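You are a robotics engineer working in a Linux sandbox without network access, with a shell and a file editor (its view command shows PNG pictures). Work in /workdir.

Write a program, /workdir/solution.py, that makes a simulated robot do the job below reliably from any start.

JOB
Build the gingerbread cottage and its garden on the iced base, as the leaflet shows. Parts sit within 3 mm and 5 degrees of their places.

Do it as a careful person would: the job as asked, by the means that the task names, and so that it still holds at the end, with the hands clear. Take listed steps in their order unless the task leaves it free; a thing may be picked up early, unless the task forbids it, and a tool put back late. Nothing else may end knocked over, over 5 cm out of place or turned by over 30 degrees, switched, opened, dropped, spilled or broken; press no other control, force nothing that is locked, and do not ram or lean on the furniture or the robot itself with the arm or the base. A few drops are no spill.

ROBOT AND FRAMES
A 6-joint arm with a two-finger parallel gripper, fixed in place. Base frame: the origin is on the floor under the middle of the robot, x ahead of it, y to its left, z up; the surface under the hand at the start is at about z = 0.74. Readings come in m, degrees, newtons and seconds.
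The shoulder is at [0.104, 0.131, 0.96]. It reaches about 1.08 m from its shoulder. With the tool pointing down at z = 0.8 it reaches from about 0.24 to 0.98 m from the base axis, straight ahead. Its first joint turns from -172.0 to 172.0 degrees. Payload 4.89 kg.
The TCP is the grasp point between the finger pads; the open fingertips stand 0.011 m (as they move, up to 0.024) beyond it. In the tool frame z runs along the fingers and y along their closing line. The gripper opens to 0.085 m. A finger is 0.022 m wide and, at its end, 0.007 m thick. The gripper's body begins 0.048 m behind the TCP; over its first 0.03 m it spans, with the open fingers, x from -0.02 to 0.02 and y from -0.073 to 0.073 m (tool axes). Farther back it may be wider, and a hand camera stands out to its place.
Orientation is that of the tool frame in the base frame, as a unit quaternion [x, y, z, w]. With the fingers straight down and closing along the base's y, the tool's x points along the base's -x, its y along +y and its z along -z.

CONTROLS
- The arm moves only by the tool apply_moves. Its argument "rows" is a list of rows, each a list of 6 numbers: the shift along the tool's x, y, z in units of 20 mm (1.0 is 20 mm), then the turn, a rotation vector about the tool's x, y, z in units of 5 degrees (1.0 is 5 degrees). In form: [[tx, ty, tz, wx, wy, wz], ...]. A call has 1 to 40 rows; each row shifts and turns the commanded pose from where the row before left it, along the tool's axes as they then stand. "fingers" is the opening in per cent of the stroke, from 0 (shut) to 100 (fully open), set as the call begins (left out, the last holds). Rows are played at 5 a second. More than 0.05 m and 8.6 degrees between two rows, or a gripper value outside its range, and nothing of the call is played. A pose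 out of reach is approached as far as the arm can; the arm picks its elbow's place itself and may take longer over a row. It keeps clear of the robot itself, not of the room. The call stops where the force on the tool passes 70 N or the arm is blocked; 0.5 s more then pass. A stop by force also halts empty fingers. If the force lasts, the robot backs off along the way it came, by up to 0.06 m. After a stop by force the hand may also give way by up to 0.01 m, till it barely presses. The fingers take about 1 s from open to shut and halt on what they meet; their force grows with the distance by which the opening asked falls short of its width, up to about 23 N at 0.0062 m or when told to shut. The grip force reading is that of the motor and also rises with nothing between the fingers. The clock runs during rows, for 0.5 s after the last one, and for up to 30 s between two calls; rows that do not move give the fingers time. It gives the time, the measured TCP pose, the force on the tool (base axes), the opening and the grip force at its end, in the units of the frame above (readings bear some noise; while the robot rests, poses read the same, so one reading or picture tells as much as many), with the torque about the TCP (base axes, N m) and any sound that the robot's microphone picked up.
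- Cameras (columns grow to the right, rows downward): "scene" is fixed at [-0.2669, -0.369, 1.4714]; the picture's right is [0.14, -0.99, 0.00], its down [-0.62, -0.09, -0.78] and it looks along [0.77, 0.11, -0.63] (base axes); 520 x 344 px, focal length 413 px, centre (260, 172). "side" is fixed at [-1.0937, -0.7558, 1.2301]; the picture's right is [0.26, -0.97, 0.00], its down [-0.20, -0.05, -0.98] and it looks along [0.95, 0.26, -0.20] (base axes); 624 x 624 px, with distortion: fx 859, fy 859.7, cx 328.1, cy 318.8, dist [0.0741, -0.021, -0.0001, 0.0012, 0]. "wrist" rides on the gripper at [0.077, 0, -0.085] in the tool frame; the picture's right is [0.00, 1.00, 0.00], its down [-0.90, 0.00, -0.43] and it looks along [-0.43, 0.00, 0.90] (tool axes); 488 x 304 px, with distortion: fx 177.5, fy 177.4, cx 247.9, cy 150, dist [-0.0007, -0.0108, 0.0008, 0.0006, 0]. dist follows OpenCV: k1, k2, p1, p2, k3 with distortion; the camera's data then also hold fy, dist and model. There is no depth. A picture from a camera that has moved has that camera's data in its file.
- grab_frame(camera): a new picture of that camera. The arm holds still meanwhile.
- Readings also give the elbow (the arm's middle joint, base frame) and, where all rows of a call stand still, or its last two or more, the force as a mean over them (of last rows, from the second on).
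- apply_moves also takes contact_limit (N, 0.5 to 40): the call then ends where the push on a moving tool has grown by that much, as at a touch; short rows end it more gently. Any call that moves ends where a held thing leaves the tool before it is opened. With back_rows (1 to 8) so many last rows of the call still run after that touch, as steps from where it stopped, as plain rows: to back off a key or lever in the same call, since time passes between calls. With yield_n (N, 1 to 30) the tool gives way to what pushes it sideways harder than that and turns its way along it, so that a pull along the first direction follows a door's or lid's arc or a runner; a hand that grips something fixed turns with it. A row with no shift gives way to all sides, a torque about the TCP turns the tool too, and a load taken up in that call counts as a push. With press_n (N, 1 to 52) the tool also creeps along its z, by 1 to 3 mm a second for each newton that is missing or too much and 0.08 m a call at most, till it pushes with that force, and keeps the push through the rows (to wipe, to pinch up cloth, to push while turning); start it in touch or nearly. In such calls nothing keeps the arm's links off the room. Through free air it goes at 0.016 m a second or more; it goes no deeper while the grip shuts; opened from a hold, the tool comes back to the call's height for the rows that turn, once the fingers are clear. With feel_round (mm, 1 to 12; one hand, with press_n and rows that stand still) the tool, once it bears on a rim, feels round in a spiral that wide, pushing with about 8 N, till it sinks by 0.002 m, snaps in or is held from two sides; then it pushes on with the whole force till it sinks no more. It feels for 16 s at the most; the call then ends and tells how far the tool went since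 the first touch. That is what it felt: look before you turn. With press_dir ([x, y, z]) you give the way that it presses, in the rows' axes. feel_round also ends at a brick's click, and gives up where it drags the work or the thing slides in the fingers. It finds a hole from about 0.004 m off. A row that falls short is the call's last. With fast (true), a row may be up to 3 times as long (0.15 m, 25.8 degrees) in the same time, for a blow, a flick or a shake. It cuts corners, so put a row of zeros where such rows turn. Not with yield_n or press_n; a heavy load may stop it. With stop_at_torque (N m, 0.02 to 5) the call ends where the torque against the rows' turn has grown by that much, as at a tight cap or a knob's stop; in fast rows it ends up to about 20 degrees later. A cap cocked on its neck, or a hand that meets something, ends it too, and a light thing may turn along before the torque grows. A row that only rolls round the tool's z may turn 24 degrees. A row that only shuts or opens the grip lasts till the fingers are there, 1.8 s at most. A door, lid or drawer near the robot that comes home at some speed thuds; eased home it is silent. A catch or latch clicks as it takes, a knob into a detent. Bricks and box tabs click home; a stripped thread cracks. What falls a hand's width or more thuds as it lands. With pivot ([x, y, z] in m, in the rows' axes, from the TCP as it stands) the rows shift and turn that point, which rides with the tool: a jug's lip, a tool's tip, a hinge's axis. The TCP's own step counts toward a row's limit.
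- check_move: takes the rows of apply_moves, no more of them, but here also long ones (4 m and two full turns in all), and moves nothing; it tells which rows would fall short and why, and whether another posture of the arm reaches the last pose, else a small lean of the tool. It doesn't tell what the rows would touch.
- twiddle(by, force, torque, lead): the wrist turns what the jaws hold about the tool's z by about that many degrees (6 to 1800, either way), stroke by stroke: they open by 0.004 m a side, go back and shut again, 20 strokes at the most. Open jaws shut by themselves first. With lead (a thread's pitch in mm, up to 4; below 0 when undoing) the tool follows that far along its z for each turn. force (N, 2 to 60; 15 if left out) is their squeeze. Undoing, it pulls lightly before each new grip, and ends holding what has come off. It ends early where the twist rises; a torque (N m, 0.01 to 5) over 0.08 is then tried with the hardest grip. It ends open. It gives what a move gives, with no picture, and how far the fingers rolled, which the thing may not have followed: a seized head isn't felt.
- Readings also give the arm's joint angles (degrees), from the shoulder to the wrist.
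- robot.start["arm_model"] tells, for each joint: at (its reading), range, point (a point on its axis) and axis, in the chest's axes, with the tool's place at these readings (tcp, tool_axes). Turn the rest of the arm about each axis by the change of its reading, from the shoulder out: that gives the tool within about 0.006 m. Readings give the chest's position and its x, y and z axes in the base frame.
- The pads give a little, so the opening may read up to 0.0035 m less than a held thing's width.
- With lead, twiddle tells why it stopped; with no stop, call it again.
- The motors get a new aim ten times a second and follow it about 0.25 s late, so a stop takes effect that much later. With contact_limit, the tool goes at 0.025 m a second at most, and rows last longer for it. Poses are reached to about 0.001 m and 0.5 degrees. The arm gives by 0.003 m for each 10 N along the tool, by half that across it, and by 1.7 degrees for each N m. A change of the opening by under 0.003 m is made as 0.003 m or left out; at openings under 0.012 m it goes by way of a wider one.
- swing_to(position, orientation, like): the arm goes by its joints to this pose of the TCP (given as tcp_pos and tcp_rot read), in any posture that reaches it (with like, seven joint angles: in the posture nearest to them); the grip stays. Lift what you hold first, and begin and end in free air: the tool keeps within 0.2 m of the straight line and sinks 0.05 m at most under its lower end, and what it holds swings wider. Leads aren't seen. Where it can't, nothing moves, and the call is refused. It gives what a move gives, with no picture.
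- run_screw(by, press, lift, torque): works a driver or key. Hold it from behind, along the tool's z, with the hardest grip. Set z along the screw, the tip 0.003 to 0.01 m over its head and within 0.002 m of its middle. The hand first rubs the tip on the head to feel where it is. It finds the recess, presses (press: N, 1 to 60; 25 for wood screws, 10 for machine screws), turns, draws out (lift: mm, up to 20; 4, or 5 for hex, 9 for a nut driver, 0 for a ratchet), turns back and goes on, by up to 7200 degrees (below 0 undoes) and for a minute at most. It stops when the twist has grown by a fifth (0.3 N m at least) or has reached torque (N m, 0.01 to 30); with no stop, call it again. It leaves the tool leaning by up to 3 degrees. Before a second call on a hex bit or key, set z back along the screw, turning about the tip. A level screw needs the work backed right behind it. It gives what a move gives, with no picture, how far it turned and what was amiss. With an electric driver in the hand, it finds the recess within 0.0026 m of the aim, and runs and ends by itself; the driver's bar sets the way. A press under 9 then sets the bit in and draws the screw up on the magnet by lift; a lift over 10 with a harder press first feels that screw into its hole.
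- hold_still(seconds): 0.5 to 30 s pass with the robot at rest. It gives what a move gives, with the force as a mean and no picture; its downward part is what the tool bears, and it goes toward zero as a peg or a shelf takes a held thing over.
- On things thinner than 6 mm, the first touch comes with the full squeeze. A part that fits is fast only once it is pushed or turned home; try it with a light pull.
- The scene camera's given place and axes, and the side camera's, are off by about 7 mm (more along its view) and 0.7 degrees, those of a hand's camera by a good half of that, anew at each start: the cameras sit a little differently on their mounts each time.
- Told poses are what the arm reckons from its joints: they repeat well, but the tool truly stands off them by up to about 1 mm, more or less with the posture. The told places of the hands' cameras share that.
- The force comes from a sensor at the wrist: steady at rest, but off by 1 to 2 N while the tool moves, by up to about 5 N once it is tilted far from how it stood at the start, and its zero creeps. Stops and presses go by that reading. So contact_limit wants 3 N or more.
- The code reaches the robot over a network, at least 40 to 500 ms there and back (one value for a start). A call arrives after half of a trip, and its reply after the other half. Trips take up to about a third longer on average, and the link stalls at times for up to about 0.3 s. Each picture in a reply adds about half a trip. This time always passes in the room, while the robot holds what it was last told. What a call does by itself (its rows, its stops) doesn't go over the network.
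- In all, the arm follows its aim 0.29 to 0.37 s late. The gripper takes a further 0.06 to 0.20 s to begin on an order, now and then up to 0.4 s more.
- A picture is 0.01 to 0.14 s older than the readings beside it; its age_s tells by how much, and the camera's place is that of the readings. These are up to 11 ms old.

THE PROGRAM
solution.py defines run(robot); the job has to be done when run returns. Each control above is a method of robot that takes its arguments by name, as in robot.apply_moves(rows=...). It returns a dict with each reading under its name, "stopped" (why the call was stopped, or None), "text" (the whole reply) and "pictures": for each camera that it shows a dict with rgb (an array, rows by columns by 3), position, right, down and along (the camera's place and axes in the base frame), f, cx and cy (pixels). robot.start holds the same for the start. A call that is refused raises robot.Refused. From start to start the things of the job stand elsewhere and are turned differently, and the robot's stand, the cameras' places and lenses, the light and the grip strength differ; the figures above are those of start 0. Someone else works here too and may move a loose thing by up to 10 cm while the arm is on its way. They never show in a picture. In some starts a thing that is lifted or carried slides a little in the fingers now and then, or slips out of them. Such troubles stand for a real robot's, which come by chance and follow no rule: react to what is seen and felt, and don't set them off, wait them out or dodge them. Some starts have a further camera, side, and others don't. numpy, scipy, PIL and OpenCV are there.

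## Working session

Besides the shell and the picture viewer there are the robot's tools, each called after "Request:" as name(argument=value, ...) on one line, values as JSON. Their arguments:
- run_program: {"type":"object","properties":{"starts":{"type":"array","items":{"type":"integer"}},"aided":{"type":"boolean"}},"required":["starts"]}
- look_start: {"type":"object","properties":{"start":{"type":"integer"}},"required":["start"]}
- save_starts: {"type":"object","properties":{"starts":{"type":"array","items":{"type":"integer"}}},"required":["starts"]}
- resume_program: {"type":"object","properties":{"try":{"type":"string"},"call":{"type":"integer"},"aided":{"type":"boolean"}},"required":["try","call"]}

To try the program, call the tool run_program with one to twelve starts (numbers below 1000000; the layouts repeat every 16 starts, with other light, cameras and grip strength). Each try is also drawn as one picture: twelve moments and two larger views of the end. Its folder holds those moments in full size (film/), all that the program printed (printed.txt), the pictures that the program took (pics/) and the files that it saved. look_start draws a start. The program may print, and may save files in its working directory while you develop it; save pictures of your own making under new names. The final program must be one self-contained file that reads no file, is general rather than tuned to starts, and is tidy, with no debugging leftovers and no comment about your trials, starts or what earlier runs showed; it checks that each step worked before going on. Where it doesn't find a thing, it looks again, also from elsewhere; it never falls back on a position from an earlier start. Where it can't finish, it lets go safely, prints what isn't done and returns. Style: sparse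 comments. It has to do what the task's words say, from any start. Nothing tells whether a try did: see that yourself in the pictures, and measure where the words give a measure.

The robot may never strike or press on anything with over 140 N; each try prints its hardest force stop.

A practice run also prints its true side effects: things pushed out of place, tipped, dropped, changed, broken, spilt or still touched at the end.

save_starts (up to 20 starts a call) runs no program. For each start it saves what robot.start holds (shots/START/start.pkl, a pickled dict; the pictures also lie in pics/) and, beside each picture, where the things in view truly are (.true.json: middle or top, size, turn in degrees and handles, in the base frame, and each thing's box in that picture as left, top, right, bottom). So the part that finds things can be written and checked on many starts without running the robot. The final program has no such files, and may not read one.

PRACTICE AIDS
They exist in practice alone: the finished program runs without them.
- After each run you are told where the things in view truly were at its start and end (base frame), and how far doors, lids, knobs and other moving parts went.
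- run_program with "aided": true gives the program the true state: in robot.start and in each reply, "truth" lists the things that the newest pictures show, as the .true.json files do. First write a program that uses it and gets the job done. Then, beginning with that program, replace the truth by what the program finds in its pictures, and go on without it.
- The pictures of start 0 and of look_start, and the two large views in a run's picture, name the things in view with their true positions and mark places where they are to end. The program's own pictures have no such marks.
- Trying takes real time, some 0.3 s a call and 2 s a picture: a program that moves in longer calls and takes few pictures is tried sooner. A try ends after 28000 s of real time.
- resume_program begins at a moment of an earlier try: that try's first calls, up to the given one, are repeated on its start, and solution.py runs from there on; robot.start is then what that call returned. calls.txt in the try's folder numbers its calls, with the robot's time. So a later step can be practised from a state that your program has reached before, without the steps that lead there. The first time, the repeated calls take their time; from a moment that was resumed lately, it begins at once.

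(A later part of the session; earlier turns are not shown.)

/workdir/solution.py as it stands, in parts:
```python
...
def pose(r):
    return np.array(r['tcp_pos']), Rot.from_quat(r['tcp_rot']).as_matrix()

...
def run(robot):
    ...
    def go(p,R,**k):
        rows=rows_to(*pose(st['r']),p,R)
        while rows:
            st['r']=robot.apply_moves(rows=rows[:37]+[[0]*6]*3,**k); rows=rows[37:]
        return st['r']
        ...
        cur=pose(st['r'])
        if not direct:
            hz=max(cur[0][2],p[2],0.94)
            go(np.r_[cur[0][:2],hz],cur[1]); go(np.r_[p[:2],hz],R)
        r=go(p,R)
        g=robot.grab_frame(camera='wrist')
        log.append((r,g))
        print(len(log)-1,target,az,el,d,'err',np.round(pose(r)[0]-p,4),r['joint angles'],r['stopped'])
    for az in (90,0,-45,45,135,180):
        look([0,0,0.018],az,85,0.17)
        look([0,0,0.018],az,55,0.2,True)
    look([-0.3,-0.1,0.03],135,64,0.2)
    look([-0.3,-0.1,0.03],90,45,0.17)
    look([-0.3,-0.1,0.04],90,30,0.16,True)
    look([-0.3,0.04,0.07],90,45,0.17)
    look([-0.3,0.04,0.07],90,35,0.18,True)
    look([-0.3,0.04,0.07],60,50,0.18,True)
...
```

View /workdir/tmp/a.png

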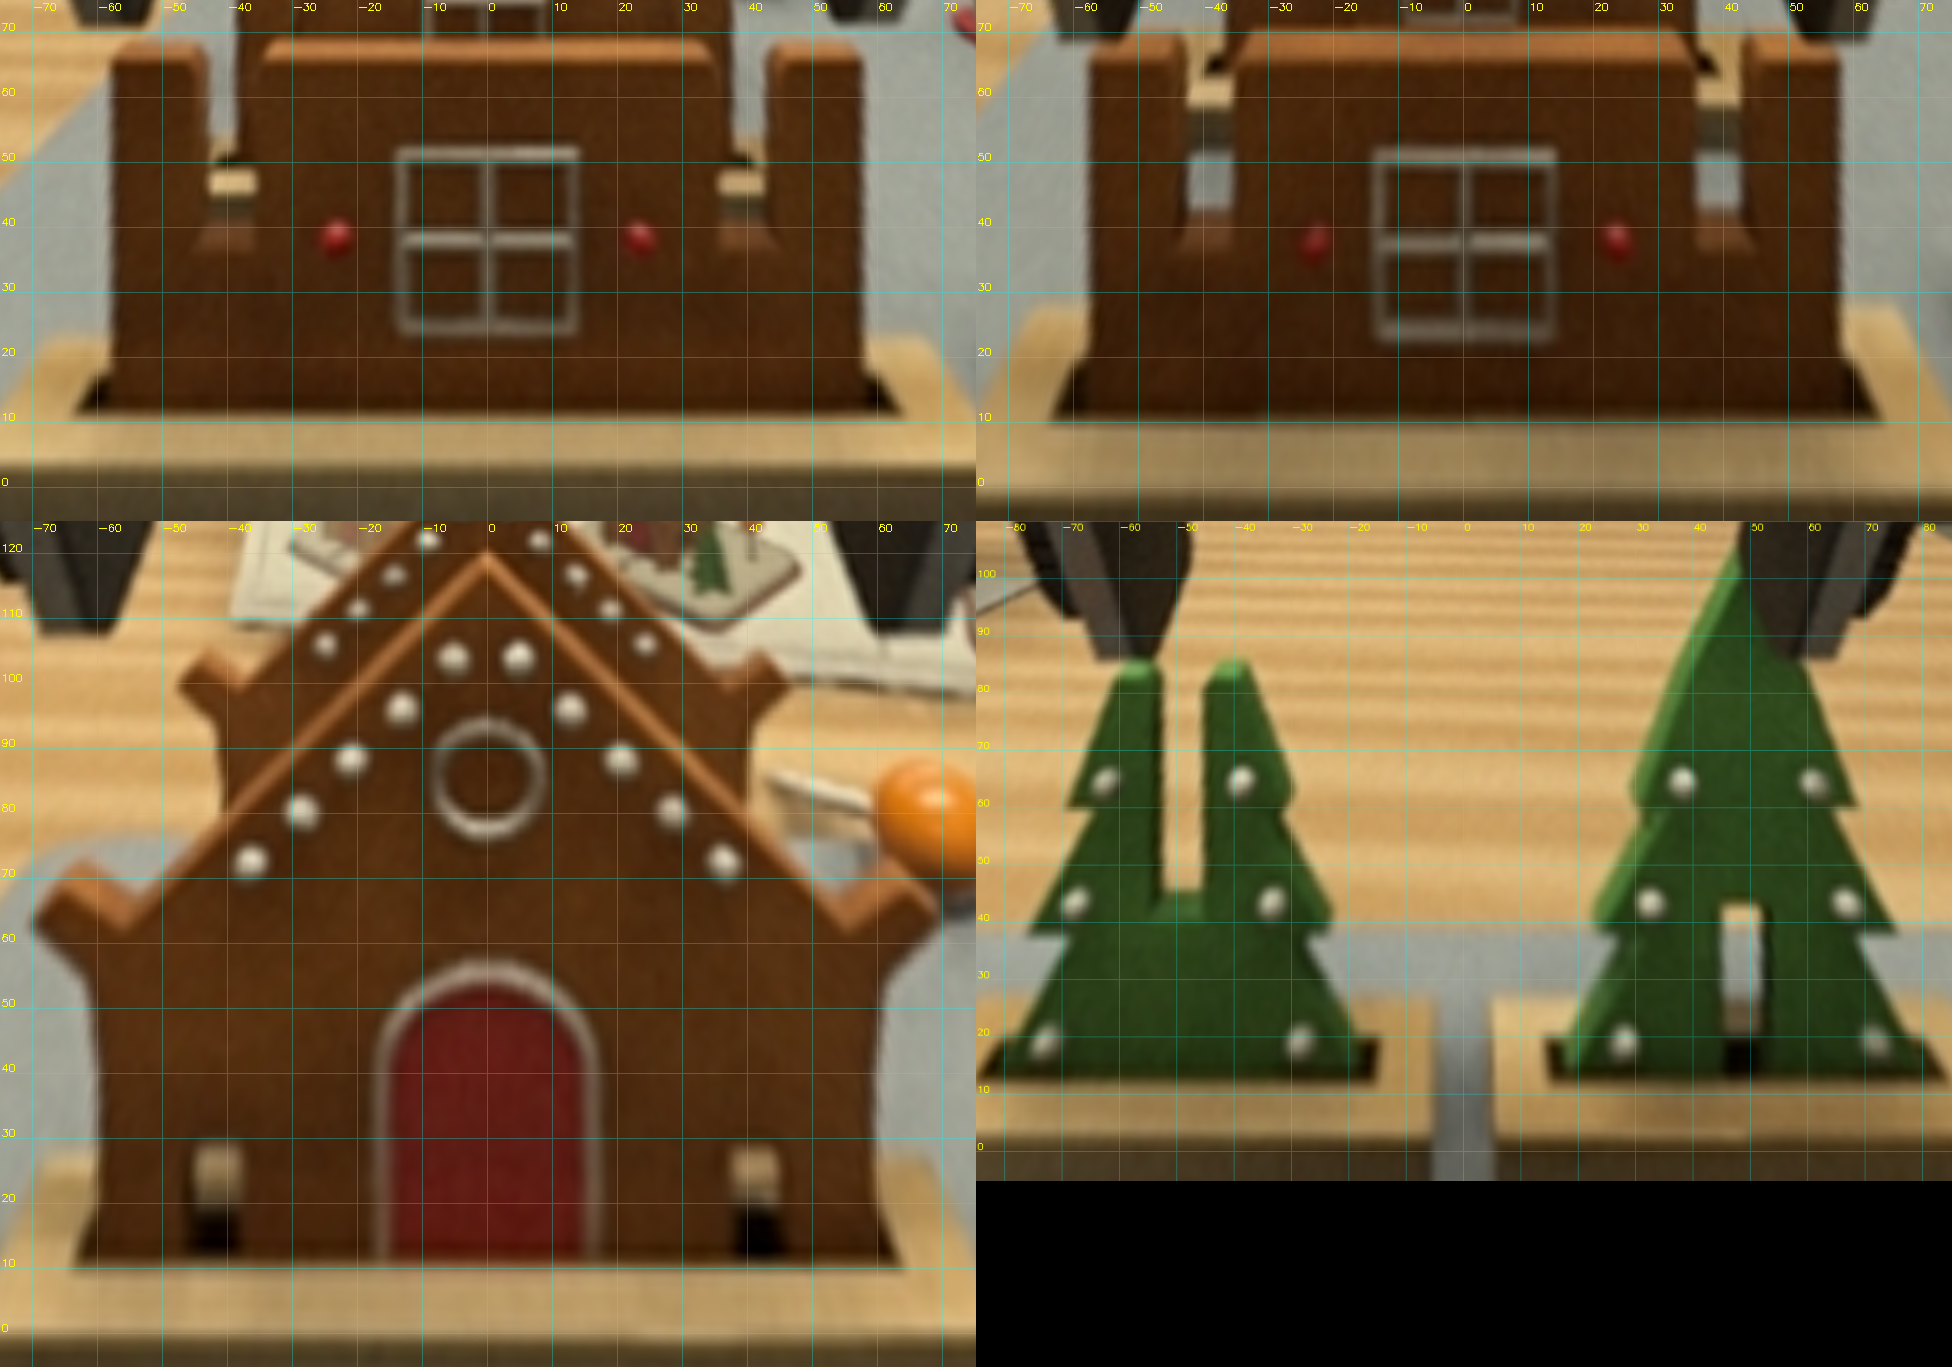

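```bash
cd /workdir; python3 - <<'E'
s=open('solution.py').read()
i=s.index("    for az in (90,0,-45,45,135,180):")
s=s[:i]+'''    b=np.array([0.49253,-0.27936,0.74868])
    def tool(az):
        a=np.radians(az); x=-B@np.array([np.cos(a),np.sin(a),0]); z=np.array([0,0,-1.]); return np.column_stack([x,np.cross(z,x),z])
    def show(tag,p=None,R=None):
        r=st['r']; q,Q=pose(r)
        print(tag,r['clock'],r['tcp_pos'] if p is None else np.round((q-p)*1000,1),'' if R is None else np.round(np.degrees(Rot.from_matrix(Q@R.T).as_rotvec()),2),r['wrist_force'],r.get('mean force'),r['torque'],r['gripper_width'],r['gripper_force'],r['stopped'])
    def snap():
        g=robot.grab_frame(camera='wrist'); log.append((st['r'],g))
    R=tool(0); p=b+B@np.array([-0.3,-0.1,0.13])
    go(p,R,fingers=30); show('arr',p,R)
    for k in range(3):
        st['r']=robot.apply_moves(rows=[[0]*6]*2); show('zero',p,R)
    for k in range(4):
        go(p,R); show('again',p,R)
    for d in (0.2,0.2,0.2,0.2,0.2,-0.2,-0.2,-0.2,-0.2,-0.2,1,-1,1,-1):
        st['r']=robot.apply_moves(rows=[[0,d/20,0,0,0,0]]+[[0]*6]*2); show('dy %.1f'%d,p,R)
    for d in (0.2,0.2,0.2,-0.2,-0.2,-0.2):
        st['r']=robot.apply_moves(rows=[[0,0,0,0,0,d/5]]+[[0]*6]*2); show('rz %.1f'%d,p,R)
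    snap()
    p=b+B@np.array([-0.3,-0.1,0.066]); go(p,R); show('down',p,R); snap()
    st['r']=robot.apply_moves(rows=[[0]*6]*3,fingers=0); show('shut',p,R); print(st['r']['text']); snap()
    p=p+[0,0,0.07]; go(p,R); show('lift',p,R); snap()
    R=tool(90); p=b+B@np.array([0.012,0.005,0.136]); go(p,R); show('over',p,R); snap()
    p=b+B@np.array([0.012,0.005,0.090]); go(p,R); show('over',p,R); go(p,R); show('over',p,R); snap()
    log.append((st['r'],robot.grab_frame(camera='scene')))
    st['r']=robot.apply_moves(rows=[[0,0,0.15,0,0,0]]*8,contact_limit=5); show('ins',p,R); print(st['r']['text']); snap()
    st['r']=robot.apply_moves(rows=[[0]*6]*3); show('zero',p,R)
    st['r']=robot.apply_moves(rows=[[0]*6]*3); show('zero',p,R)
    st['r']=robot.apply_moves(rows=[[0]*6]*3,fingers=30); show('open',p,R); snap()
    go(p+[0,0,0.05],R); snap()
    pickle.dump(log,open('log.pkl','wb'))
'''
open('solution.py','w').write(s)
E
```

```text
(no output)
```

Request:
run_program(starts=[7], aided=true)

```text
start 7: the program ran to its end; ended at 63 s after 49 calls; force stops 0; side effects: none; picture: runs/005_start7/film.png
truly, at the start (base frame, m): gingerbread wall middle [0.633, 0.003, 0.783], turned -135.0 degrees; gingerbread wall middle [0.682, -0.046, 0.783], turned -135.0 degrees; door gable middle [0.732, -0.096, 0.809], turned -135.0 degrees; window gable middle [0.781, -0.145, 0.809], turned -135.0 degrees; gingerbread roof middle [0.258, -0.385, 0.763], turned -45.0 degrees; gingerbread roof middle [0.329, -0.456, 0.763], turned -45.0 degrees; striped candy stick middle [0.212, -0.502, 0.77], turned -135.0 degrees; notched tree biscuit middle [0.406, -0.513, 0.791], turned -135.0 degrees; pointed tree biscuit middle [0.336, -0.583, 0.802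], turned -135.0 degrees; orange lollipop middle [0.739, -0.249, 0.756], turned -112.0 degrees; iced cottage base middle [0.491, -0.279, 0.759], turned -135.0 degrees; grey biscuit board middle [0.491, -0.279, 0.755], turned -135.0 degrees; cottage leaflet middle [0.865, -0.396, 0.873], turned -147.0 degrees
truly, at the end (base frame, m): gingerbread wall middle [0.487, -0.292, 0.791], turned -45.0 degrees; gingerbread wall middle [0.682, -0.046, 0.783], turned -135.0 degrees; door gable middle [0.732, -0.096, 0.809], turned -135.0 degrees; window gable middle [0.781, -0.145, 0.809], turned -135.0 degrees; gingerbread roof middle [0.258, -0.385, 0.763], turned -45.0 degrees; gingerbread roof middle [0.329, -0.456, 0.763], turned -45.0 degrees; striped candy stick middle [0.212, -0.502, 0.77], turned -135.0 degrees; notched tree biscuit middle [0.406, -0.513, 0.791], turned -135.0 degrees; pointed tree biscuit middle [0.336, -0.583, 0.802], turned -135.0 degrees; orange lollipop middle [0.738, -0.252, 0.756], turned -114.0 degrees; iced cottage base middle [0.491, -0.279, 0.759], turned -135.0 degrees; grey biscuit board middle [0.491, -0.279, 0.755], turned -135.0 degrees; cottage leaflet middle [0.865, -0.396, 0.873], turned -147.0 degrees
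49 -0.08] [-0.5, -0.1, -0.3] [-0.23, -0.21, -0.36] [0.01, -0.08, 0.02] 0.0261 0.0 None
down 43.6 [-0.7  0.  -0.4] [ 0.08  0.41 -0.08] [-0.3, -0.5, -0.1] [-0.18, -0.15, -0.3] [0.07, -0.05, 0.02] 0.0261 0.1 None
shut 45.5 [-0.7 -0.1 -0.3] [ 0.08  0.41 -0.08] [-0.5, -0.4, 0.0] [-0.54, -0.28, 0.28] [0.04, -0.08, 0.02] 0.0069 22.7 None
clock: 45.5
tcp_pos: [0.6333, 0.0034, 0.8144]
tcp_rot: [0.924, 0.382, -0.003, -0.002]
wrist_force: [-0.5, -0.4, 0.0]
mean force: [-0.54, -0.28, 0.28]
torque: [0.04, -0.08, 0.02]
gripper_width: 0.0069
gripper_force: 22.7
joint angles: [-13.1, 26.3, 0.0, 110.0, 136.0, 90.0, 122.0]
elbow: [0.245, -0.0359, 1.3411]
joints allow a turn about the tool's z of: [50.0, -290.0]
chest position: [-0.0, 0.0, 0.9601]
chest axes: [[1.0, 0.0, 0.0], [0.0, 1.0, 0.0], [0.0, 0.0, 1.0]]
lift 47.3 [0.2 0.5 0. ] [-0.11 -0.04 -0.08] [-0.5, 0.3, -1.1] [-0.51, 0.2, -0.38] [-0.06, -0.07, 0.0] 0.0069 22.7 None
over 51.2 [ 0.  -0.  -0.1] [-0.15 -0.06  0.08] [0.0, 0.9, -0.5] [-0.37, 0.22, -0.33] [-0.13, 0.0, 0.01] 0.0069 22.8 None
over 53.0 [ 0.3 -0.2 -0.4] [-0.11  0.04  0.08] [0.4, 0.2, -0.3] [0.21, -0.26, -0.64] [-0.03, 0.05, 0.02] 0.0069 22.0 None
over 54.6 [ 0.2 -0.3 -0.4] [-0.11  0.04  0.08] [0.1, 0.2, -0.5] [0.35, -0.02, -0.34] [-0.02, 0.02, 0.02] 0.0069 22.7 None
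ins 56.9 [ -0.4   0.1 -16.3] [-0.11  0.04  0.08] [-0.7, -0.4, 0.0] None [0.04, -0.1, 0.01] 0.0069 22.4 stopped in row 8: the force on the tool changed by as much as was asked; the commanded pose now lies on the row's line, as far along as the tool got
clock: 56.9
tcp_pos: [0.4872, -0.2913, 0.8224]
tcp_rot: [0.382, 0.924, -0.001, 0.0]
wrist_force: [-0.7, -0.4, 0.0]
torque: [0.04, -0.1, 0.01]
gripper_width: 0.0069
gripper_force: 22.4
joint angles: [-49.3, 19.6, 0.0, 119.4, 139.0, 90.1, -4.4]
elbow: [0.1581, -0.1031, 1.3599]
joints allow a turn about the tool's z of: [180.0, -170.0]
chest position: [-0.0, 0.0, 0.9601]
chest axes: [[1.0, 0.0, 0.0], [0.0, 1.0, 0.0], [0.0, 0.0, 1.0]]
stopped in row 8: the force on the tool changed by as much as was asked; the commanded pose now lies on the row's line, as far along as the tool got
zero 58.3 [ -0.4   0.2 -16.3] [-0.11  0.04  0.08] [-0.7, -0.6, 0.1] [-0.61, -0.31, 0.41] [0.09, -0.09, 0.01] 0.0069 22.4 None
zero 59.7 [ -0.4   0.2 -16.3] [-0.11  0.04  0.08] [-0.3, -0.3, 0.2] [-0.62, -0.28, 0.37] [0.01, -0.07, 0.02] 0.0069 22.3 None
open 61.4 [ -0.5   0.1 -16.3] [ 0.42 -0.18  0.08] [-1.1, -0.6, 0.6] [-0.91, -0.43, 0.51] [0.08, -0.15, 0.01] 0.0261 0.0 None
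```

```bash
cd /workdir; head -32 runs/005_start7/printed.txt | cut -c1-110; cat > tmp/lg.py <<'E'
import pickle, numpy as np, cv2, sys
log=pickle.load(open(sys.argv[1]+'/log.pkl','rb'))
ims=[]
for k in map(int,sys.argv[2:]):
    c=list(log[k][1]['pictures'].values())[0]
    im=cv2.resize(c['rgb'][:304,84:404,::-1],None,fx=2,fy=2,interpolation=cv2.INTER_CUBIC)
    cv2.putText(im,str(k),(5,20),0,0.7,(0,255,255),2); ims.append(im)
while len(ims)%3: ims.append(ims[0]*0)
cv2.imwrite('tmp/a.png',np.vstack([np.hstack(ims[i:i+3]) for i in range(0,len(ims),3)]))
E
python3 tmp/lg.py runs/005_start7 0 1 2 3 5 7
```

```text
arr 4.8 [-0.5  0.8 -0.6] [-0.04  0.11 -0.08] [-0.5, -0.5, 0.0] [-0.08, -0.13, 0.08] [0.07, -0.06, 0.02] 0.0261
zero 5.9 [-0.4  0.7 -0.5] [-0.04  0.11 -0.08] [-0.4, -0.4, 0.2] [-0.37, -0.38, 0.17] [0.06, -0.05, 0.03] 0.026
zero 7.1 [-0.4  0.7 -0.5] [-0.04  0.11 -0.08] [-0.5, -0.2, 0.4] [-0.3, -0.36, 0.13] [0.02, -0.06, 0.03] 0.0261
zero 8.2 [-0.4  0.7 -0.6] [-0.04  0.11 -0.08] [-0.5, -0.3, 0.0] [-0.33, -0.38, 0.11] [0.03, -0.06, 0.02] 0.026
again 9.8 [ 0.4 -0.8 -0.5] [-0.04  0.11 -0.08] [-0.6, -0.5, -0.2] [-0.73, -0.55, -0.25] [0.05, -0.07, 0.02] 0.
again 11.4 [-0.1  0.4  0.6] [-0.04  0.11 -0.08] [-0.7, -0.9, 0.2] [-0.68, -0.69, 0.02] [0.12, -0.09, 0.02] 0.0
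again 12.9 [-0.6 -0.6  0.7] [ 0.45 -0.19  0.39] [-0.3, -0.5, 0.0] [-0.3, -0.51, 0.05] [0.06, -0.04, 0.01] 0.02
again 14.5 [-0.3  0.5 -0.4] [-0.29 -0.49 -0.08] [-0.4, 0.0, -0.3] [-0.18, 0.05, -0.09] [-0.02, -0.06, 0.01] 0.
dy 0.2 15.8 [ 0.6  0.1 -0.4] [-0.29 -0.49 -0.08] [0.2, 0.2, -0.1] [0.0, -0.04, -0.05] [-0.04, 0.03, 0.01] 0.02
dy 0.2 17.2 [ 0.6  0.1 -0.4] [-0.29 -0.49 -0.08] [0.2, -0.1, 0.1] [0.0, -0.01, 0.05] [-0.01, 0.03, 0.01] 0.026
dy 0.2 18.6 [ 0.6  0.1 -0.4] [-0.29 -0.49 -0.08] [-0.1, 0.1, 0.0] [0.01, 0.02, 0.02] [-0.04, -0.01, 0.01] 0.02
dy 0.2 19.9 [ 0.6  0.1 -0.4] [-0.29 -0.49 -0.08] [-0.1, -0.2, -0.2] [0.01, 0.01, 0.02] [0.01, -0.01, 0.01] 0.0
dy 0.2 21.3 [ 0.6  0.1 -0.4] [-0.29 -0.49 -0.08] [0.1, 0.0, 0.0] [0.04, 0.0, 0.02] [-0.02, 0.02, 0.0] 0.0261 0
dy -0.2 22.6 [ 0.6  0.1 -0.4] [-0.29 -0.49 -0.08] [-0.2, 0.3, 0.1] [-0.04, 0.06, 0.02] [-0.06, -0.03, 0.01] 0.
dy -0.2 24.0 [ 0.6  0.1 -0.4] [-0.29 -0.49 -0.08] [0.2, 0.5, 0.0] [-0.01, 0.1, 0.0] [-0.08, 0.03, 0.01] 0.0261
dy -0.2 25.3 [ 0.6  0.1 -0.4] [-0.29 -0.49 -0.08] [0.1, 0.2, -0.1] [-0.02, 0.11, 0.03] [-0.05, 0.02, 0.01] 0.0
dy -0.2 26.7 [ 0.6  0.1 -0.4] [-0.29 -0.49 -0.08] [0.0, 0.1, 0.0] [0.05, 0.08, 0.05] [-0.03, 0.0, 0.01] 0.0261
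dy -0.2 28.0 [ 0.6  0.1 -0.4] [-0.29 -0.49 -0.08] [-0.2, 0.1, 0.1] [0.02, 0.08, 0.06] [-0.03, -0.02, 0.01] 0.0
dy 1.0 29.4 [ 0.6  0.1 -0.4] [-0.29 -0.49 -0.08] [0.4, -0.1, 0.0] [0.04, 0.13, 0.04] [0.0, 0.05, 0.01] 0.0261 
dy -1.0 30.8 [ 0.6  0.1 -0.4] [-0.29 -0.49 -0.08] [0.0, -0.1, 0.1] [0.02, 0.11, 0.01] [0.0, 0.0, 0.01] 0.0261 
dy 1.0 32.1 [ 0.6  0.1 -0.4] [-0.29 -0.49 -0.08] [0.0, 0.1, -0.4] [-0.02, 0.09, -0.04] [-0.03, 0.0, 0.01] 0.02
dy -1.0 33.5 [ 0.6  0.1 -0.4] [-0.29 -0.49 -0.08] [-0.1, 0.1, -0.3] [0.0, 0.09, -0.07] [-0.02, -0.02, 0.01] 0.
rz 0.2 34.8 [ 0.6  0.1 -0.4] [-0.29 -0.49 -0.08] [0.1, 0.1, 0.1] [-0.04, 0.06, -0.05] [-0.02, 0.01, 0.01] 0.02
rz 0.2 36.2 [ 0.6  0.1 -0.4] [-0.34 -0.39 -0.59] [0.0, 0.1, -0.2] [-0.05, -0.08, -0.21] [-0.03, 0.0, 0.02] 0.0
rz 0.2 37.5 [ 0.6  0.1 -0.4] [-0.34 -0.39 -0.59] [-0.2, -0.1, -0.2] [-0.03, -0.02, -0.19] [0.0, -0.04, 0.02] 0
rz -0.2 38.9 [ 0.6  0.1 -0.4] [-0.34 -0.39 -0.59] [0.2, -0.4, -0.3] [-0.01, -0.08, -0.22] [0.05, 0.01, 0.02] 0
rz -0.2 40.2 [ 0.6  0.1 -0.4] [-0.34 -0.39 -0.59] [-0.1, -0.1, -0.2] [-0.03, -0.09, -0.18] [0.0, -0.02, 0.02] 
rz -0.2 41.6 [ 0.5  0.1 -0.4] [-0.29 -0.49 -0.08] [-0.5, -0.1, -0.3] [-0.23, -0.21, -0.36] [0.01, -0.08, 0.02]
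down 43.6 [-0.7  0.  -0.4] [ 0.08  0.41 -0.08] [-0.3, -0.5, -0.1] [-0.18, -0.15, -0.3] [0.07, -0.05, 0.02] 0.0
shut 45.5 [-0.7 -0.1 -0.3] [ 0.08  0.41 -0.08] [-0.5, -0.4, 0.0] [-0.54, -0.28, 0.28] [0.04, -0.08, 0.02] 0.00
clock: 45.5
tcp_pos: [0.6333, 0.0034, 0.8144]
```

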